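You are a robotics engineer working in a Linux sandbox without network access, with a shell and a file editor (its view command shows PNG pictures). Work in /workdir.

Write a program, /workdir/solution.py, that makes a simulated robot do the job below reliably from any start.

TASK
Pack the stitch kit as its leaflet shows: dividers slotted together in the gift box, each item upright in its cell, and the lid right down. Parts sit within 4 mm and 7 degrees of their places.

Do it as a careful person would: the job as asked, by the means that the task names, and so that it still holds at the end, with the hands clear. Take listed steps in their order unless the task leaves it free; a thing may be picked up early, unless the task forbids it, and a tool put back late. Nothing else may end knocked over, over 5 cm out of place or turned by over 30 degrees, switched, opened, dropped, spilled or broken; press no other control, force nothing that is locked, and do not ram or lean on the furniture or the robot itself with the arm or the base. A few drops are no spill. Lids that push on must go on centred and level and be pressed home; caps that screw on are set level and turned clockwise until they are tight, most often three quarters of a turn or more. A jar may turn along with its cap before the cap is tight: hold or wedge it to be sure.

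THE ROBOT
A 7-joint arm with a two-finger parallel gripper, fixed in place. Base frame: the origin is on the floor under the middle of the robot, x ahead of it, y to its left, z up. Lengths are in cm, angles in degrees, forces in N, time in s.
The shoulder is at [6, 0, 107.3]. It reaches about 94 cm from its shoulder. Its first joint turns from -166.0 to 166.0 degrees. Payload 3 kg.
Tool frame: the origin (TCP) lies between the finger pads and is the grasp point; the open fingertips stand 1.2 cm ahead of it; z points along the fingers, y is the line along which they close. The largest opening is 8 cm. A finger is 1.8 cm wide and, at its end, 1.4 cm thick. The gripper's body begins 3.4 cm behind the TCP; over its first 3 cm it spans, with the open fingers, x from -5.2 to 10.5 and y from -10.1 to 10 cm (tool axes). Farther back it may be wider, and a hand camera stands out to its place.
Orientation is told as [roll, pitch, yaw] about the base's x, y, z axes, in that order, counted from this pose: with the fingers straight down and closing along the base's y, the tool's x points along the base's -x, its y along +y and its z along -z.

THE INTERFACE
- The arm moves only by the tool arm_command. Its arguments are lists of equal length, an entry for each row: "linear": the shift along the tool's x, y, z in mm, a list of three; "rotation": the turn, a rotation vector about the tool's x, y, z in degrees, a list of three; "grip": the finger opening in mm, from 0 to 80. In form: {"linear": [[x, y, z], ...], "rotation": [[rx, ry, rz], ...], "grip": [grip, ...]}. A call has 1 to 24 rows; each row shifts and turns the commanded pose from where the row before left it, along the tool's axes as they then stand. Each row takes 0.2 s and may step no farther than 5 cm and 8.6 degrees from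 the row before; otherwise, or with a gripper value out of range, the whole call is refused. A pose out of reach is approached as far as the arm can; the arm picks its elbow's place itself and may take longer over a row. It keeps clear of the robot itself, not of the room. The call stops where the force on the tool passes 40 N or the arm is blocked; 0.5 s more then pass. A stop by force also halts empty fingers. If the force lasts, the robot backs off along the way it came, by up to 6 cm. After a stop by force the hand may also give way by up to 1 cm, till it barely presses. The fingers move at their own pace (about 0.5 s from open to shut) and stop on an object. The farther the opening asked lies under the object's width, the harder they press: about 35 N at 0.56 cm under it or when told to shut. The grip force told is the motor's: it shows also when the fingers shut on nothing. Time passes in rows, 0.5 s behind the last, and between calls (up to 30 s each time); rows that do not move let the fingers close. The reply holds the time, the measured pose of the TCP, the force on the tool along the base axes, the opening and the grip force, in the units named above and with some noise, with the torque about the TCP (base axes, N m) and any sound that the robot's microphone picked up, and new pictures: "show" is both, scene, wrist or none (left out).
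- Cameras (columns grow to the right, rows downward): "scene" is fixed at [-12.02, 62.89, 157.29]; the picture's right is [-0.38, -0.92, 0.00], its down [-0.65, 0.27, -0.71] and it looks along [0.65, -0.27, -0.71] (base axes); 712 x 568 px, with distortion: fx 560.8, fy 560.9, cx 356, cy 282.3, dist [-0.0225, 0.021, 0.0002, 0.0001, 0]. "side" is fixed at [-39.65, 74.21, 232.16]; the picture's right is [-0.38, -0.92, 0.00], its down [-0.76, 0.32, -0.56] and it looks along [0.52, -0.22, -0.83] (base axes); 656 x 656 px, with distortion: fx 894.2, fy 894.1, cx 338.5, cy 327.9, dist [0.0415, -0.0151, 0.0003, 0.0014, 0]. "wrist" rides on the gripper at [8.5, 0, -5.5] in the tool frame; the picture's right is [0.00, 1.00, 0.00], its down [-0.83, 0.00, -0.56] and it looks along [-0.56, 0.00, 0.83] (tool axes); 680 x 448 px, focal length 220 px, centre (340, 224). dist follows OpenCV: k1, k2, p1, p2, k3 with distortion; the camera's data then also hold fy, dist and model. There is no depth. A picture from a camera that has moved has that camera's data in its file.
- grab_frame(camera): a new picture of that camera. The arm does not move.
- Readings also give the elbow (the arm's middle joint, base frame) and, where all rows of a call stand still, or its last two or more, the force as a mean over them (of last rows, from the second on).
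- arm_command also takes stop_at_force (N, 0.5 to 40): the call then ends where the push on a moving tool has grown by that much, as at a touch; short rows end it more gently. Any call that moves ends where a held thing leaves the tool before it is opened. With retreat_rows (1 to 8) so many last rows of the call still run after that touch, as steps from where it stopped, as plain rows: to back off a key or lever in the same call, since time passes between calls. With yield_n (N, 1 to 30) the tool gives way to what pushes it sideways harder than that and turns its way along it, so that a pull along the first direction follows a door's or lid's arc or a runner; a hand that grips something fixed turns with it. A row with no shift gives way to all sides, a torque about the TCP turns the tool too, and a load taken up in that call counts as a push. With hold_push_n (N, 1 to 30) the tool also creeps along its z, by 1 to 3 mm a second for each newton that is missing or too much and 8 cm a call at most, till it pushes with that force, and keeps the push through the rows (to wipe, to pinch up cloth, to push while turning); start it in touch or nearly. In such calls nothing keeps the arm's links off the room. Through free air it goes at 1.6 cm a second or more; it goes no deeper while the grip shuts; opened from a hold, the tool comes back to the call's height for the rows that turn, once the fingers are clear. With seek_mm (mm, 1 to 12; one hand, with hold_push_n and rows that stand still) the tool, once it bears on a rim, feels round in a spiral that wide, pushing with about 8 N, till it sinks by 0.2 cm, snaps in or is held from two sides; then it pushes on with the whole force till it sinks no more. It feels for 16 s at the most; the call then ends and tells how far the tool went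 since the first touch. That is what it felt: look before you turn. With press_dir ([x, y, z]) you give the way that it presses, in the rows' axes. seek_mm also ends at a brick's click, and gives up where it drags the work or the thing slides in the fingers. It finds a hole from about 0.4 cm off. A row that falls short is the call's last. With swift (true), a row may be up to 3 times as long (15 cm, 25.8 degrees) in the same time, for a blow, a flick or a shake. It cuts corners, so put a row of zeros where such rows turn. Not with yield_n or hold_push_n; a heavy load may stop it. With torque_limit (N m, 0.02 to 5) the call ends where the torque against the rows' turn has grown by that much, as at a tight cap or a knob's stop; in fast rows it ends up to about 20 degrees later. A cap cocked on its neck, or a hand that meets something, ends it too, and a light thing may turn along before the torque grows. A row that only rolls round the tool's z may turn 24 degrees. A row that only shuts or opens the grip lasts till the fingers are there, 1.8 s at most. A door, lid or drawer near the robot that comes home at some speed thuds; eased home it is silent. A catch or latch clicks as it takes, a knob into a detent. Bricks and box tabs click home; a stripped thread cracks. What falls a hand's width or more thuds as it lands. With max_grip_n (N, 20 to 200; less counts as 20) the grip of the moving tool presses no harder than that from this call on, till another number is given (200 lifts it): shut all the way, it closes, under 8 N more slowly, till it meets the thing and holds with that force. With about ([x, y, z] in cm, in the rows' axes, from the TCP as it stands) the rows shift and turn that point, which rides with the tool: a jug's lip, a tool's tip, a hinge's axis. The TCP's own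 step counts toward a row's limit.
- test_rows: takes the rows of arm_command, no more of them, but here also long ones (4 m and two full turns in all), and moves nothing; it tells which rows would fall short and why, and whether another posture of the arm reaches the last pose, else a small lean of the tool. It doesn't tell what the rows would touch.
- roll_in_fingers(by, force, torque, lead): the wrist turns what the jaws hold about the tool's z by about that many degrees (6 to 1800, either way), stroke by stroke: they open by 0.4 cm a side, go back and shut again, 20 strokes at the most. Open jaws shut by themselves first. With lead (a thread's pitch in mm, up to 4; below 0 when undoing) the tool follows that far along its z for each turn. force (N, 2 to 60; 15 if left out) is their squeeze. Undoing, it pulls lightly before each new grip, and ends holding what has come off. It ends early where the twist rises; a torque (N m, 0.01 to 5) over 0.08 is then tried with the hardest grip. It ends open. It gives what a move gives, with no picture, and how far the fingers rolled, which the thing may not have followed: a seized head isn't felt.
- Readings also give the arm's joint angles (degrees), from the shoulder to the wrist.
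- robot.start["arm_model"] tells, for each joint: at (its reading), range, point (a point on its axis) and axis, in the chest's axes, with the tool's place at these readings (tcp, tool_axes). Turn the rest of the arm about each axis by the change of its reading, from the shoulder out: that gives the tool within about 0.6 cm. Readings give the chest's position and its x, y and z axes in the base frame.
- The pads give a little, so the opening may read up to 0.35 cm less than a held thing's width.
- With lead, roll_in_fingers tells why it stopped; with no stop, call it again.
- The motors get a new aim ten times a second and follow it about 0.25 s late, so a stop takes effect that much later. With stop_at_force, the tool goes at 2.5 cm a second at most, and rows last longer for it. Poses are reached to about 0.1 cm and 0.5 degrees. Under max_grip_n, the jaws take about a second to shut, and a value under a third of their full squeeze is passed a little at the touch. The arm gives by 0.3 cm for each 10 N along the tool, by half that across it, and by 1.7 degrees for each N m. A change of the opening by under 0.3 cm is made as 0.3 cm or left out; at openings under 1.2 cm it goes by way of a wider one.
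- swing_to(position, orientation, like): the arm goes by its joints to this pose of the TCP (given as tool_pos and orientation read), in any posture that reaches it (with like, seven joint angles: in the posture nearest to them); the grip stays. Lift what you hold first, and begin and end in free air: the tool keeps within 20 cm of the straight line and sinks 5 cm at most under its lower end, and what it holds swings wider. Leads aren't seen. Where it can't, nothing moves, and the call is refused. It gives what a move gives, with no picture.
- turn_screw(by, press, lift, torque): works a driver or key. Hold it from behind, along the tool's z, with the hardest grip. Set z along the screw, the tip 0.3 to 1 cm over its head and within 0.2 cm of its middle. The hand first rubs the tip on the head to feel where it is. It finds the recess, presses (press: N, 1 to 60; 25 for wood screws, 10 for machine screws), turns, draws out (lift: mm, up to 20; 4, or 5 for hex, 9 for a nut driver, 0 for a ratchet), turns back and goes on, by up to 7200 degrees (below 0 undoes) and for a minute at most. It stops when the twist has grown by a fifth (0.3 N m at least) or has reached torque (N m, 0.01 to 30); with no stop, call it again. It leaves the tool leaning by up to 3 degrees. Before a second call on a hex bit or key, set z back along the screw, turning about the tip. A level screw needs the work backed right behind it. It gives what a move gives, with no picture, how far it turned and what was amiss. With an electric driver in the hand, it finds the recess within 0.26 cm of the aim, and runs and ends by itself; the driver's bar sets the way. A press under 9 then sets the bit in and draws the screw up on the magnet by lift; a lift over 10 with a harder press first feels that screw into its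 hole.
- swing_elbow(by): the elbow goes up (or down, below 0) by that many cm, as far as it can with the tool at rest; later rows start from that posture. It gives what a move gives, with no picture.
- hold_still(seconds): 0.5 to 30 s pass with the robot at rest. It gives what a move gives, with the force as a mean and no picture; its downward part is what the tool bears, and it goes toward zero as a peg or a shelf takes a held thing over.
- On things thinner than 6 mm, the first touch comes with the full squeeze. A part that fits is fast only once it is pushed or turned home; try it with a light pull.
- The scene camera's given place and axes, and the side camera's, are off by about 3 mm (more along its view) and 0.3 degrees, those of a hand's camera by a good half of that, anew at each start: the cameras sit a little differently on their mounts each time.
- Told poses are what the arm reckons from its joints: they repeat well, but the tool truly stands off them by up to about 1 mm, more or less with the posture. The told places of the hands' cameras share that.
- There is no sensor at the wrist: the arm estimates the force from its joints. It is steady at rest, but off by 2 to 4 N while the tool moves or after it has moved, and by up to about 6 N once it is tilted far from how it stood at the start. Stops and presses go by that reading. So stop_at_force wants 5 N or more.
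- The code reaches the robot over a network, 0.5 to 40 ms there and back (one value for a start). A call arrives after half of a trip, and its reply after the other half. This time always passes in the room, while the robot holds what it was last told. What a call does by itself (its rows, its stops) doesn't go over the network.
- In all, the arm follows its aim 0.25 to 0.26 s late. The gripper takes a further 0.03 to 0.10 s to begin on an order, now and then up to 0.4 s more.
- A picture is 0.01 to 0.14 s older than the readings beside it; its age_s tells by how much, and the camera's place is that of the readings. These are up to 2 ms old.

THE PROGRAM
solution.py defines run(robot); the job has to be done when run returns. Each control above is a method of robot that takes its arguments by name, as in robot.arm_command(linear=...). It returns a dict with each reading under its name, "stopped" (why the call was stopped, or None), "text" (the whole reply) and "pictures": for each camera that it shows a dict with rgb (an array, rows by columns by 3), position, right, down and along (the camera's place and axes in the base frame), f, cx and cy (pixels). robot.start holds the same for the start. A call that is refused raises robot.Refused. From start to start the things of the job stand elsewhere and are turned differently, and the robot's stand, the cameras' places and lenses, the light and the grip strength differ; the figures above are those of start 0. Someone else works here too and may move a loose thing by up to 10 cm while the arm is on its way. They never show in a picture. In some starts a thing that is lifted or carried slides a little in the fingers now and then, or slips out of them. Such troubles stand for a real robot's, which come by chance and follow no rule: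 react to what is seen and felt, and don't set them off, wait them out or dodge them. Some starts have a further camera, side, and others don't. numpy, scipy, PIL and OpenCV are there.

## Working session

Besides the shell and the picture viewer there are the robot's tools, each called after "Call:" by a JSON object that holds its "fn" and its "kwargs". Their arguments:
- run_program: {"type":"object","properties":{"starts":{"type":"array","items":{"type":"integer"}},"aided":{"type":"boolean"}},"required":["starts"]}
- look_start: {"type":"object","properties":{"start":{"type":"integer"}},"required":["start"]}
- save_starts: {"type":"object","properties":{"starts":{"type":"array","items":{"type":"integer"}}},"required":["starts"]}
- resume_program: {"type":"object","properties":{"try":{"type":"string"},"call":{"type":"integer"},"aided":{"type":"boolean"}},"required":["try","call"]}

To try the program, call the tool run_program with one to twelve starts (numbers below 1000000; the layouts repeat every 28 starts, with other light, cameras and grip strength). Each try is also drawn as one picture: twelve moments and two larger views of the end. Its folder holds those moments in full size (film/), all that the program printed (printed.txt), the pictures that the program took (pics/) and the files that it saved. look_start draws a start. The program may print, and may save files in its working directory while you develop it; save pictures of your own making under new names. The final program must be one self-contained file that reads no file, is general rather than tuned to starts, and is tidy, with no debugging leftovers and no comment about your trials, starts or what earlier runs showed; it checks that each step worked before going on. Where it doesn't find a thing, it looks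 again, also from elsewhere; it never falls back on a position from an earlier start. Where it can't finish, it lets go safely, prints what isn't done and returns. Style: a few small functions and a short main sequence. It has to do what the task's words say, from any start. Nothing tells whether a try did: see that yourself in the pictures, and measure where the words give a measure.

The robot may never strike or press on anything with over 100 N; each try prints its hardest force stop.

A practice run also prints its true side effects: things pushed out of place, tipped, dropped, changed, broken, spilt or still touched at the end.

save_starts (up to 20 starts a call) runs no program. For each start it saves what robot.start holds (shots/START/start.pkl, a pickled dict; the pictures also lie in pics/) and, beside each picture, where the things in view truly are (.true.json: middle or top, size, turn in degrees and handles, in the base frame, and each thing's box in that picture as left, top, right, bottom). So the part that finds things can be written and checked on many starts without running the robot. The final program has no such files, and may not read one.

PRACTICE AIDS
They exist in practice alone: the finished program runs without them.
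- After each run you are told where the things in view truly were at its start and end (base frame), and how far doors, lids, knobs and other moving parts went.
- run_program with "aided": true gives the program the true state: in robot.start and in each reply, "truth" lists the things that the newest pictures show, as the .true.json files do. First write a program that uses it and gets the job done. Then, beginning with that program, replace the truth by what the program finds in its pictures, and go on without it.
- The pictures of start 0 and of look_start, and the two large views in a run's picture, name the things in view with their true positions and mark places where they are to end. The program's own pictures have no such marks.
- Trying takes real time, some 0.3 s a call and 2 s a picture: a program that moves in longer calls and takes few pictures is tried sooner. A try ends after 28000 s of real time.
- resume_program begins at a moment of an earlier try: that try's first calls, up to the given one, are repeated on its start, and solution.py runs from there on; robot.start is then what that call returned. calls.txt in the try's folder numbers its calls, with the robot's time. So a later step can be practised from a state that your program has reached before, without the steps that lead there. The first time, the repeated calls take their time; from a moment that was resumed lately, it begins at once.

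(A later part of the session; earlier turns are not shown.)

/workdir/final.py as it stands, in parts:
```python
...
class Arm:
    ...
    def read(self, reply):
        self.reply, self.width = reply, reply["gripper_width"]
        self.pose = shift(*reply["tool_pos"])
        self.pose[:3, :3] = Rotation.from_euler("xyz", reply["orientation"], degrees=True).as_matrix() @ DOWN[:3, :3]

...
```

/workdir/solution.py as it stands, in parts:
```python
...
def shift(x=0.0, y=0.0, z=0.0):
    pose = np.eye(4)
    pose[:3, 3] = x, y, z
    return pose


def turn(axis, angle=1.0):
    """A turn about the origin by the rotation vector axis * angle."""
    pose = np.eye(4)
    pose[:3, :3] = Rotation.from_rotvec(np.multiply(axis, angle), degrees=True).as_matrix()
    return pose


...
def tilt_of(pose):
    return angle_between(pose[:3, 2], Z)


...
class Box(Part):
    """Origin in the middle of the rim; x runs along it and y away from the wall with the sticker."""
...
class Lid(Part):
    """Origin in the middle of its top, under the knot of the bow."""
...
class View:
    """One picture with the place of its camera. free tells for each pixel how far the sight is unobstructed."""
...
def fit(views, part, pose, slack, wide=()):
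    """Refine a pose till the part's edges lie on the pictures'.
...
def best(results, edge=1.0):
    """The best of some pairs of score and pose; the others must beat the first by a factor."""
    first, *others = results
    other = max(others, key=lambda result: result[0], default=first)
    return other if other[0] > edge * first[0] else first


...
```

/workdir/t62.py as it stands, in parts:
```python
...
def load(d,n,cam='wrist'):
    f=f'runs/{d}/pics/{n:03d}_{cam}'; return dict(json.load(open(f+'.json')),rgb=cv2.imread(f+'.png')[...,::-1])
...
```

```bash
cd /workdir && export OMP_NUM_THREADS=1 OPENBLAS_NUM_THREADS=1 && cat > t65.py <<'E'
import glob, json, numpy as np, cv2
import solution as S
T={int(l.split()[0]):np.array(l.split('|')[0].split(),float) for l in open('m59.txt')}
num=lambda f:int(f.split('/')[-1].split('_')[0])
for d in sorted(glob.glob('runs/059_*')):
    n=int(d.split('start')[1]); a=T[n]
    F=sorted(glob.glob(d+'/pics/*_wrist.png'),key=num); J={f:json.load(open(f[:-3]+'json')) for f in F}
    V=lambda f:S.View(dict(J[f],rgb=cv2.imread(f)[...,::-1]))
    f=[f for f in F[:-1] if np.linalg.norm(np.array(J[f]['position'][:2])-a[1:3])<3.2 and 94<J[f]['position'][2]<97][-1]
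    at=lambda z:S.shift(a[1],a[2],z)@S.turn(S.Z,a[3])
    sb,B=S.best(S.fit([V(f)],S.Box(),at(z),(.5,.5,.5,.5,.5,1.5),(12,9)) for z in (79,79.5,80))
    sl,L=S.best(S.fit([V(F[-1])],S.Lid(),at(z),S.ASKEW/2,(12,9)) for z in (79.3,79.8,80.3,81.4))
    e=np.linalg.inv(B)@L
    high=[num(g) for g in F if J[g]['position'][2]>103 and num(g)>16]
    print(n,f'box fit {sb:.2f} lid fit {sl:.2f} lid over seat {10*(e[2,3]-.28):.1f} mm, aside {10*np.linalg.norm(e[:2,3]):.1f} mm, tilt {S.tilt_of(e):.1f}; later surveys at',high)
E
python t65.py; head -5 runs/059_start178/calls.txt; cat runs/059_start178/pics/$(ls runs/059_start178/pics | grep wrist.json | tail -1) | head -c 600; cat sp.py
```

```text
1 0.1 s grab_frame
2 4.7 s arm_command
3 5.8 s arm_command
4 9.5 s arm_command
5 11.6 s arm_command
{"position": [52.28, 31.58, 95.47], "right": [-0.7032, 0.711, -0.0026], "down": [0.5878, 0.5832, 0.5607], "along": [0.4001, 0.3927, -0.8281], "f": 219.9, "cx": 340.0, "cy": 224.0, "age_s": 0.117}"""sp.py RUNDIR call... : wrist pictures straight from pics/"""
import sys,cv2,numpy as np
d=sys.argv[1]; ims=[]
for c in sys.argv[2:]:
    im=cv2.imread(f'runs/{d}/pics/{int(c):03d}_wrist.png'); cv2.putText(im,c,(5,25),0,.8,(0,255,255),2); ims.append(cv2.resize(im,None,fx=.75,fy=.75,interpolation=cv2.INTER_AREA))
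while len(ims)%3: ims.append(ims[0]*0)
cv2.imwrite('v/a.png',np.vstack([np.hstack(ims[i:i+3]) for i in range(0,len(ims),3)]))Traceback (most recent call last):
  File "/workdir/t65.py", line 9, in <module>
    f=[f for f in F[:-1] if np.linalg.norm(np.array(J[f]['position'][:2])-a[1:3])<3.2 and 94<J[f]['position'][2]<97][-1]
      ~~~~~~~~~~~~~~~~~~~~~~~~~~~~~~~~~~~~~~~~~~~~~~~~~~~~~~~~~~~~~~~~~~~~~~~~~~~~~~~~~~~~~~~~~~~~~~~~~~~~~~~~~~~~~~^^^^
IndexError: list index out of range
```

```bash
cd /workdir && export OMP_NUM_THREADS=1 OPENBLAS_NUM_THREADS=1 && sed -i 's/<3.2 and 94<J\[f\]\[.position.\]\[2\]<97\]/<3.2 and 94<J[f]["position"][2]<97]/' t65.py && python - <<'E'
s=open('t65.py').read()
s=s.replace('<3.2 and 94<J[f]["position"][2]<97]','<5.5 and 93<J[f]["position"][2]<97]')
s=s.replace("sb,B=S.best(","print(num(f),end=' '); sb,B=S.best(")
open('t65.py','w').write(s)
E
python t65.py
```

```text
327 167 box fit 0.83 lid fit 0.82 lid over seat 0.4 mm, aside 3.5 mm, tilt 0.5; later surveys at []
294 168 box fit 0.63 lid fit 0.78 lid over seat 0.0 mm, aside 4.2 mm, tilt 0.2; later surveys at []
255 169 box fit 0.79 lid fit 0.80 lid over seat 0.3 mm, aside 2.2 mm, tilt 0.4; later surveys at []
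272 170 box fit 0.85 lid fit 0.85 lid over seat 0.2 mm, aside 2.7 mm, tilt 0.3; later surveys at []
278 171 box fit 0.73 lid fit 0.82 lid over seat 0.6 mm, aside 3.3 mm, tilt 0.2; later surveys at []
319 172 box fit 0.64 lid fit 0.84 lid over seat 0.6 mm, aside 3.5 mm, tilt 0.3; later surveys at []
273 173 box fit 0.86 lid fit 0.84 lid over seat 0.4 mm, aside 2.8 mm, tilt 0.3; later surveys at []
285 174 box fit 0.83 lid fit 0.84 lid over seat 0.8 mm, aside 3.5 mm, tilt 0.4; later surveys at []
273 175 box fit 0.82 lid fit 0.83 lid over seat 0.2 mm, aside 4.1 mm, tilt 0.4; later surveys at []
310 176 box fit 0.79 lid fit 0.82 lid over seat 0.4 mm, aside 3.1 mm, tilt 0.3; later surveys at []
278 177 box fit 0.82 lid fit 0.82 lid over seat 0.9 mm, aside 2.5 mm, tilt 0.2; later surveys at []
317 178 box fit 0.84 lid fit 0.84 lid over seat 0.1 mm, aside 3.2 mm, tilt 0.2; later surveys at []
```

```bash
cd /workdir && python - <<'E'
import glob,json,cv2,numpy as np
num=lambda f:int(f.split('/')[-1].split('_')[0])
for n,k,out in ((178,slice(6,26),'a'),(168,slice(-12,None),'b')):
    F=sorted(glob.glob(f'runs/059_start{n}/pics/*_wrist.png'),key=num)[1:][k]
    ims=[]
    for f in F:
        im=cv2.resize(cv2.imread(f),None,fx=.6,fy=.6,interpolation=cv2.INTER_AREA); cv2.putText(im,str(num(f)),(5,22),0,.7,(0,0,255),2); ims.append(im)
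    while len(ims)%4: ims.append(ims[0]*0)
    cv2.imwrite(f'v/{out}.png',np.vstack([np.hstack(ims[i:i+4]) for i in range(0,len(ims),4)]))
for d in sorted(glob.glob('runs/059_*')): print(d[-3:],len(glob.glob(d+'/pics/*_wrist.png')),end='; ')
E
```

```text
167 79; 168 86; 169 68; 170 71; 171 75; 172 94; 173 72; 174 73; 175 71; 176 80; 177 74; 178 93; 
```

View /workdir/v/a.png

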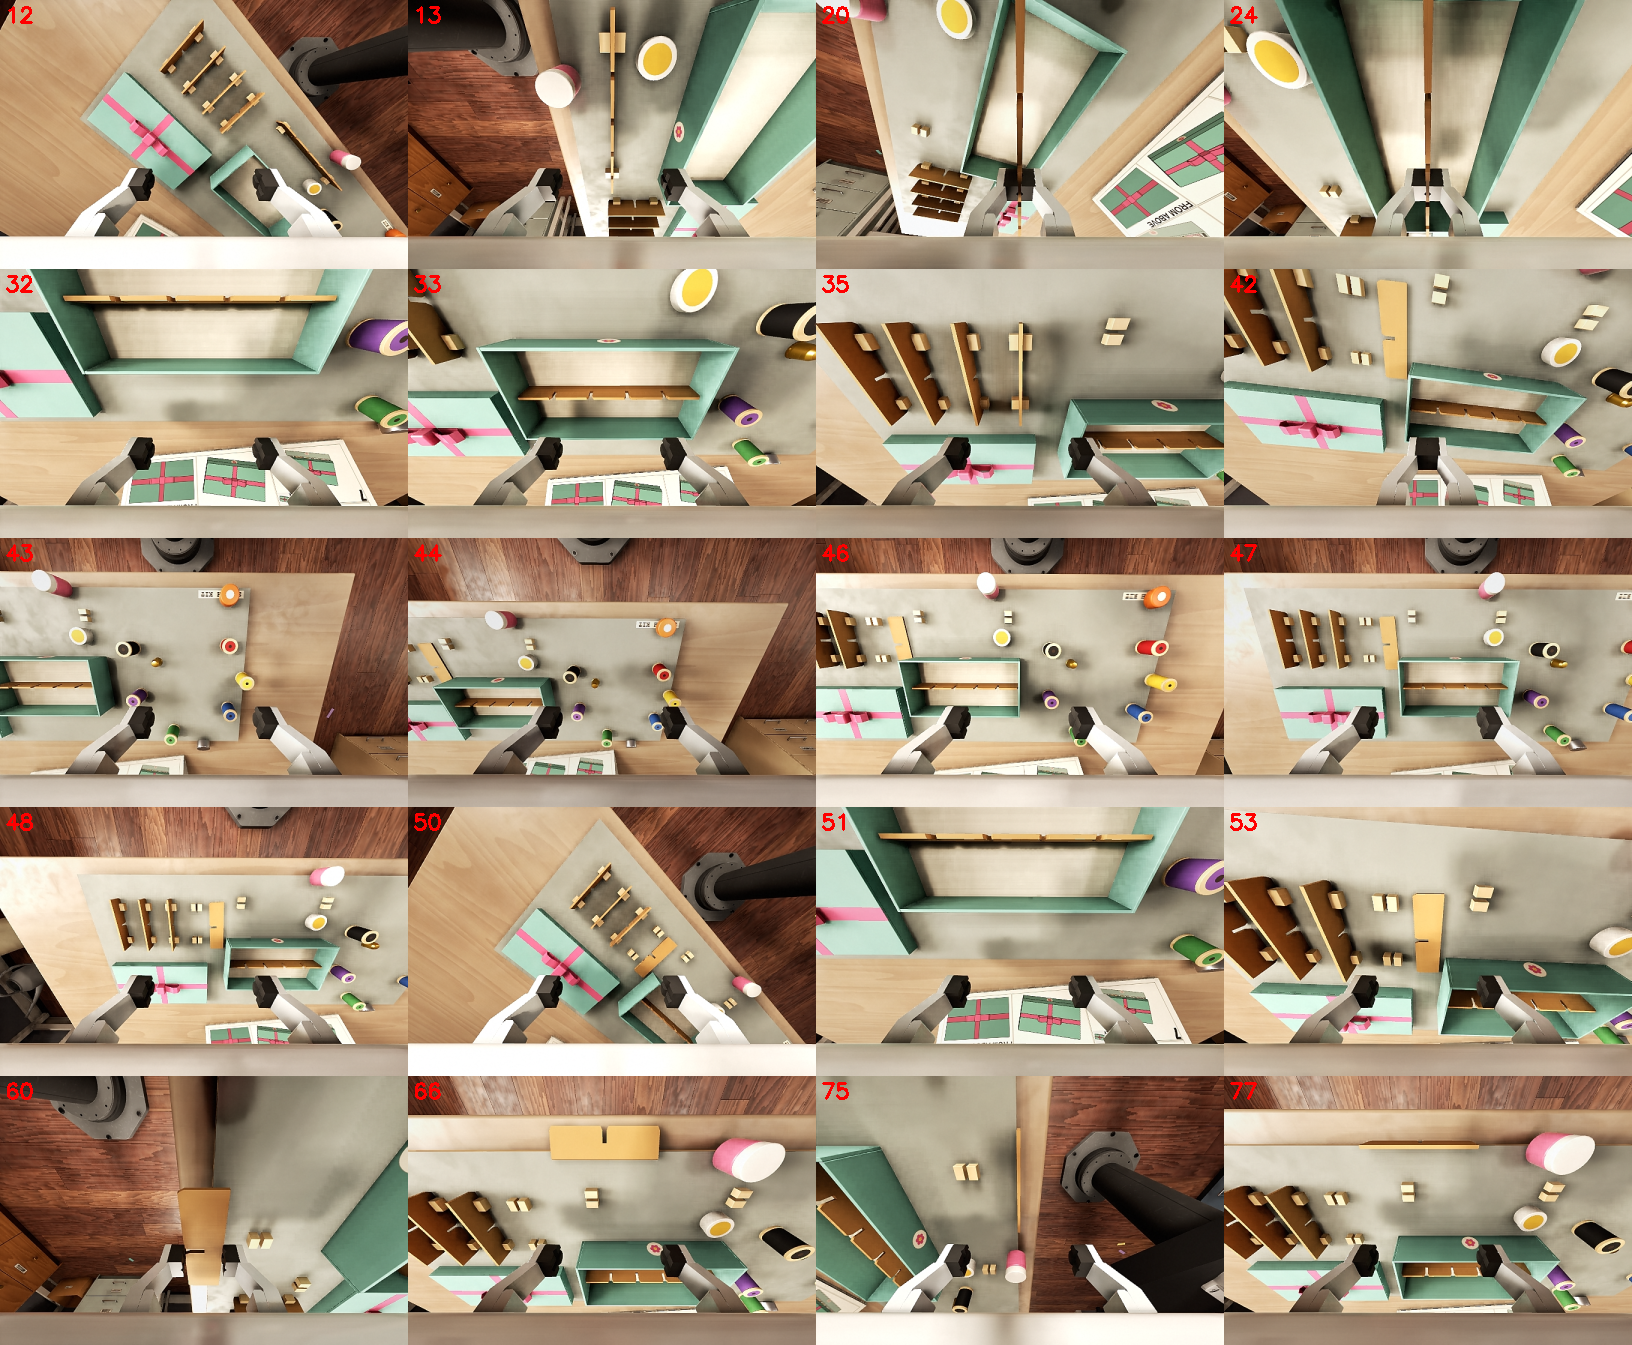

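View /workdir/v/b.png

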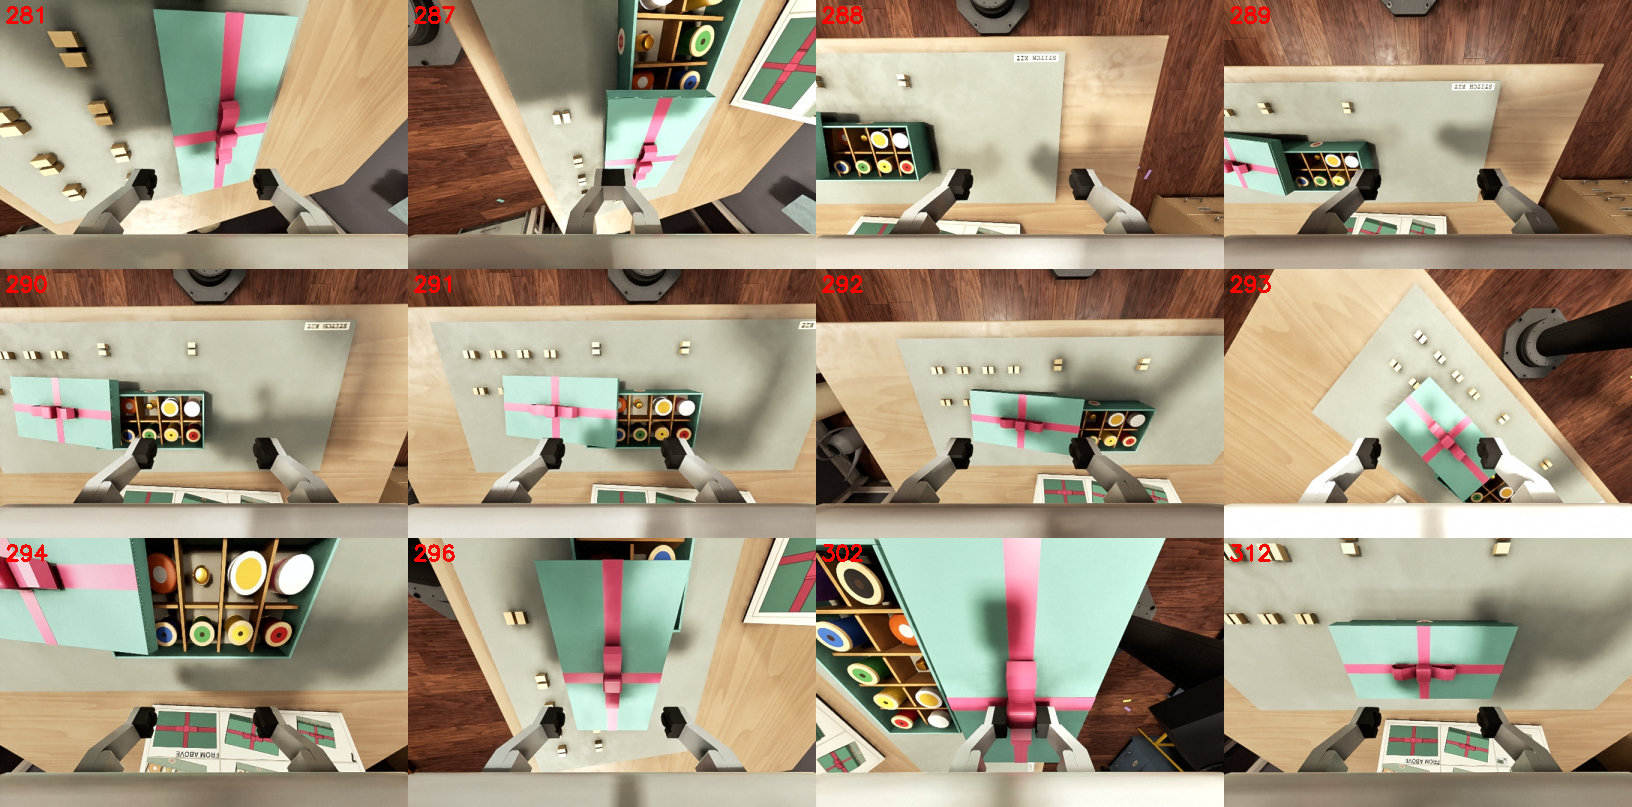

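```bash
cd /workdir && python - <<'E'
import glob,json,cv2,numpy as np
num=lambda f:int(f.split('/')[-1].split('_')[0])
ims=[]
for d in sorted(glob.glob('runs/059_*')):
    F=sorted(glob.glob(d+'/pics/*_wrist.png'),key=num)
    z=np.array([json.load(open(f[:-3]+'json'))['position'][2] for f in F]); hi=z>99.5
    starts=[i for i in range(10,len(F)-3) if hi[i:i+3].all() and not hi[i-1]]
    print(d[-3:],'first survey z',np.round(z[3:8],1),'later surveys',[num(F[i]) for i in starts])
    for i in starts:
        for j in (i-2,i-1,i+3,i+6):
            im=cv2.resize(cv2.imread(F[j]),None,fx=.6,fy=.6,interpolation=cv2.INTER_AREA); cv2.putText(im,f'{d[-3:]}/{num(F[j])}',(5,22),0,.7,(0,0,255),2); ims.append(im)
cv2.imwrite('v/a.png',np.vstack([np.hstack(ims[i:i+4]) for i in range(0,len(ims),4)]))
E
```

```text
167 first survey z [102.6 102.6 102.6 102.6 102.6] later surveys []
168 first survey z [102.4 102.4 102.3 102.3 102.3] later surveys [129, 288]
169 first survey z [102.4 102.5 102.5 102.4 102.4] later surveys []
170 first survey z [103.3 103.3 103.4 103.3 103.3] later surveys []
171 first survey z [103.5 103.4 103.5 103.5 103.5] later surveys []
172 first survey z [102.6 102.6 102.7 102.7 102.6] later surveys [222, 236]
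173 first survey z [102.8 102.8 102.8 102.8 102.8] later surveys []
174 first survey z [102.4 102.3 102.4 102.4 102.3] later surveys []
175 first survey z [102.6 102.6 102.6 102.6 102.6] later surveys []
176 first survey z [102.3 102.3 102.4 102.4 102.3] later surveys []
177 first survey z [102.6 102.5 102.6 102.6 102.6] later surveys []
178 first survey z [102.4 102.4 102.4 102.4 102.4] later surveys [43, 200]
```

View /workdir/v/a.png

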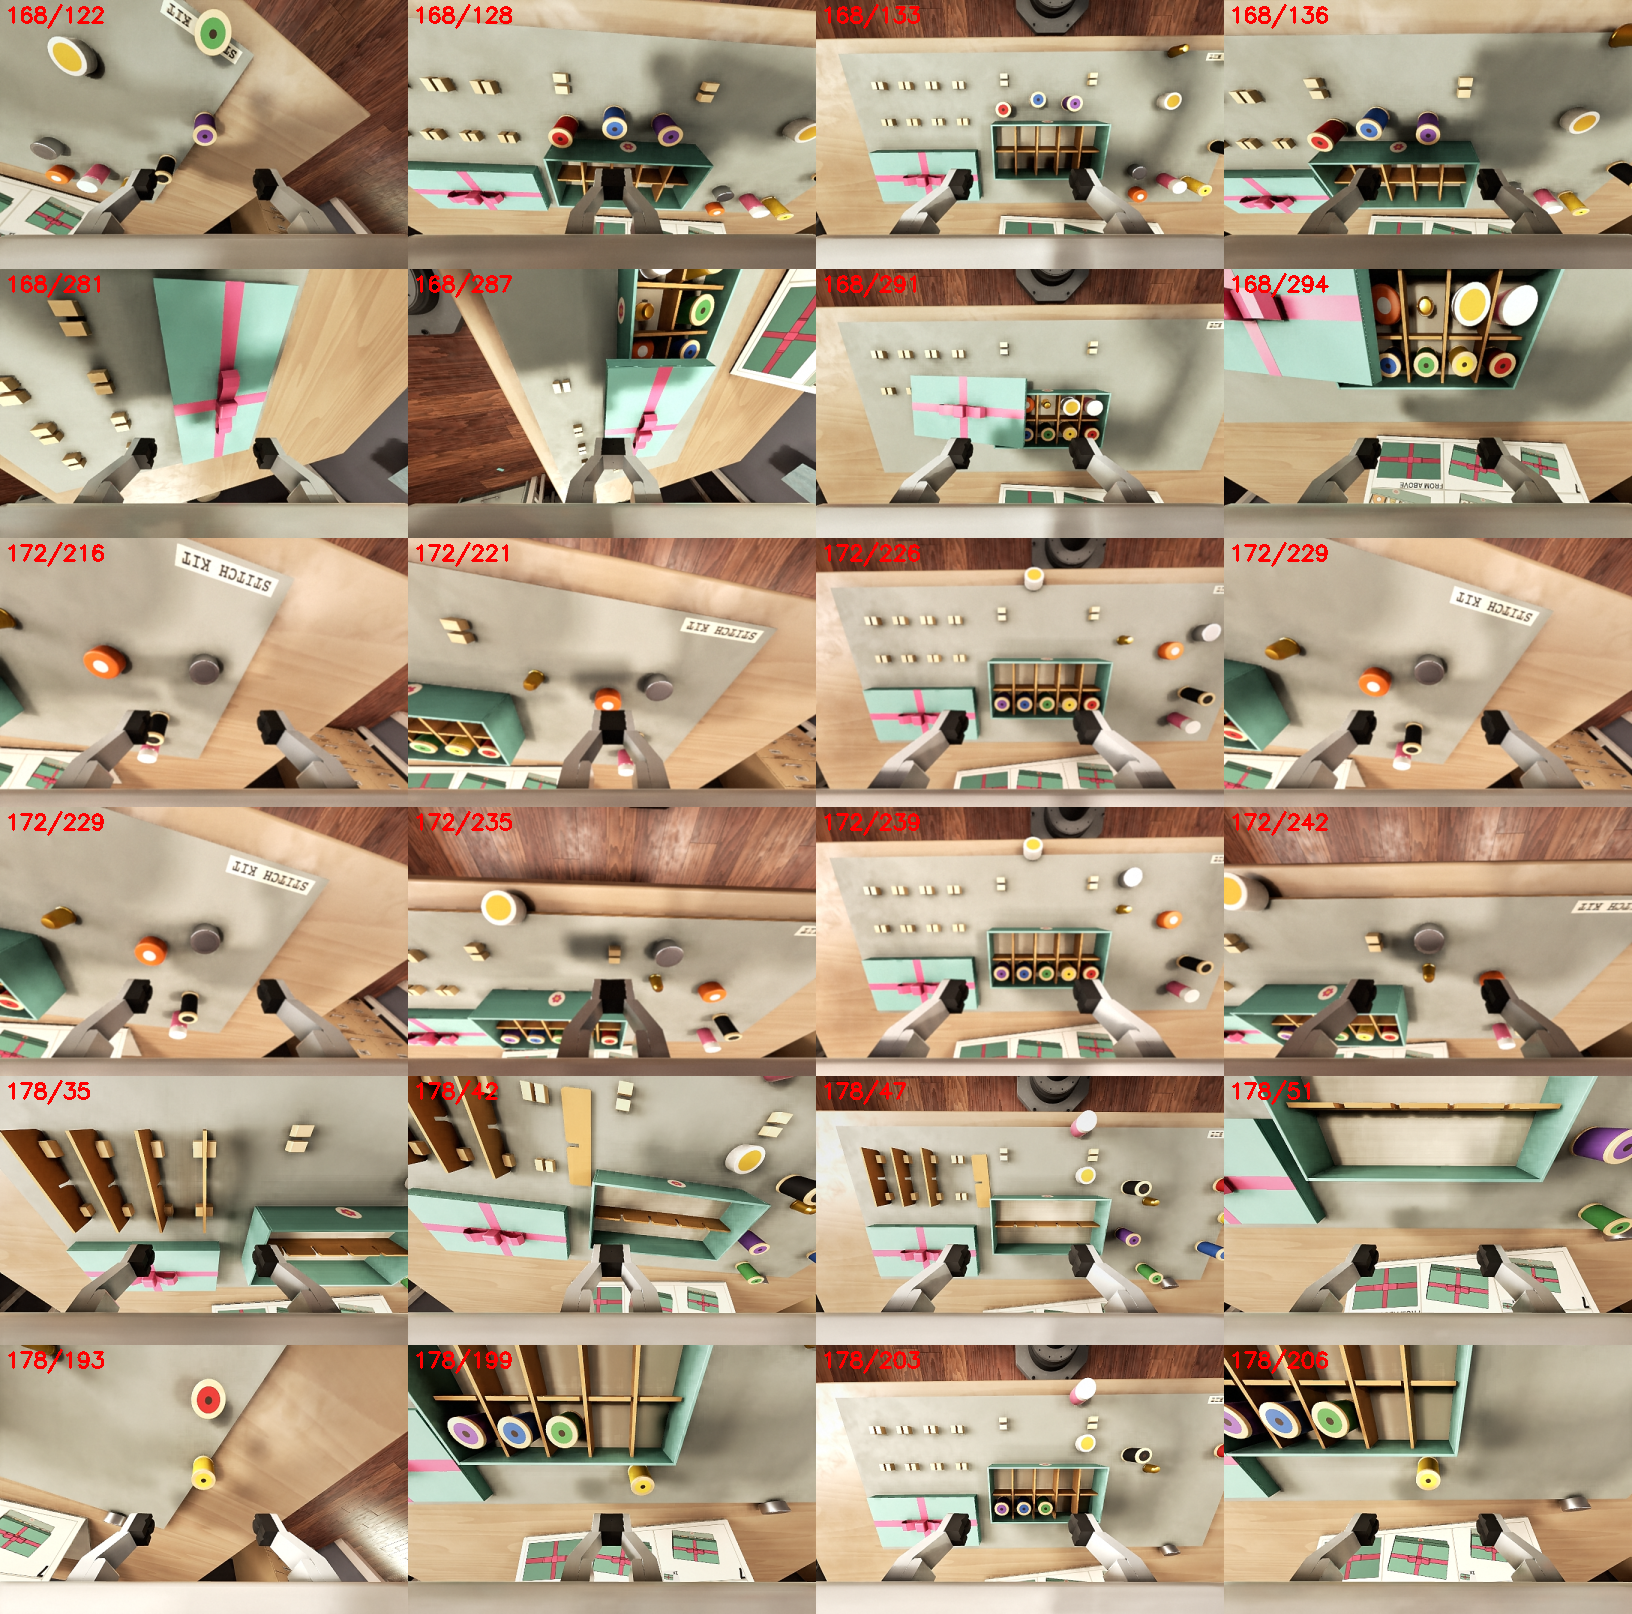

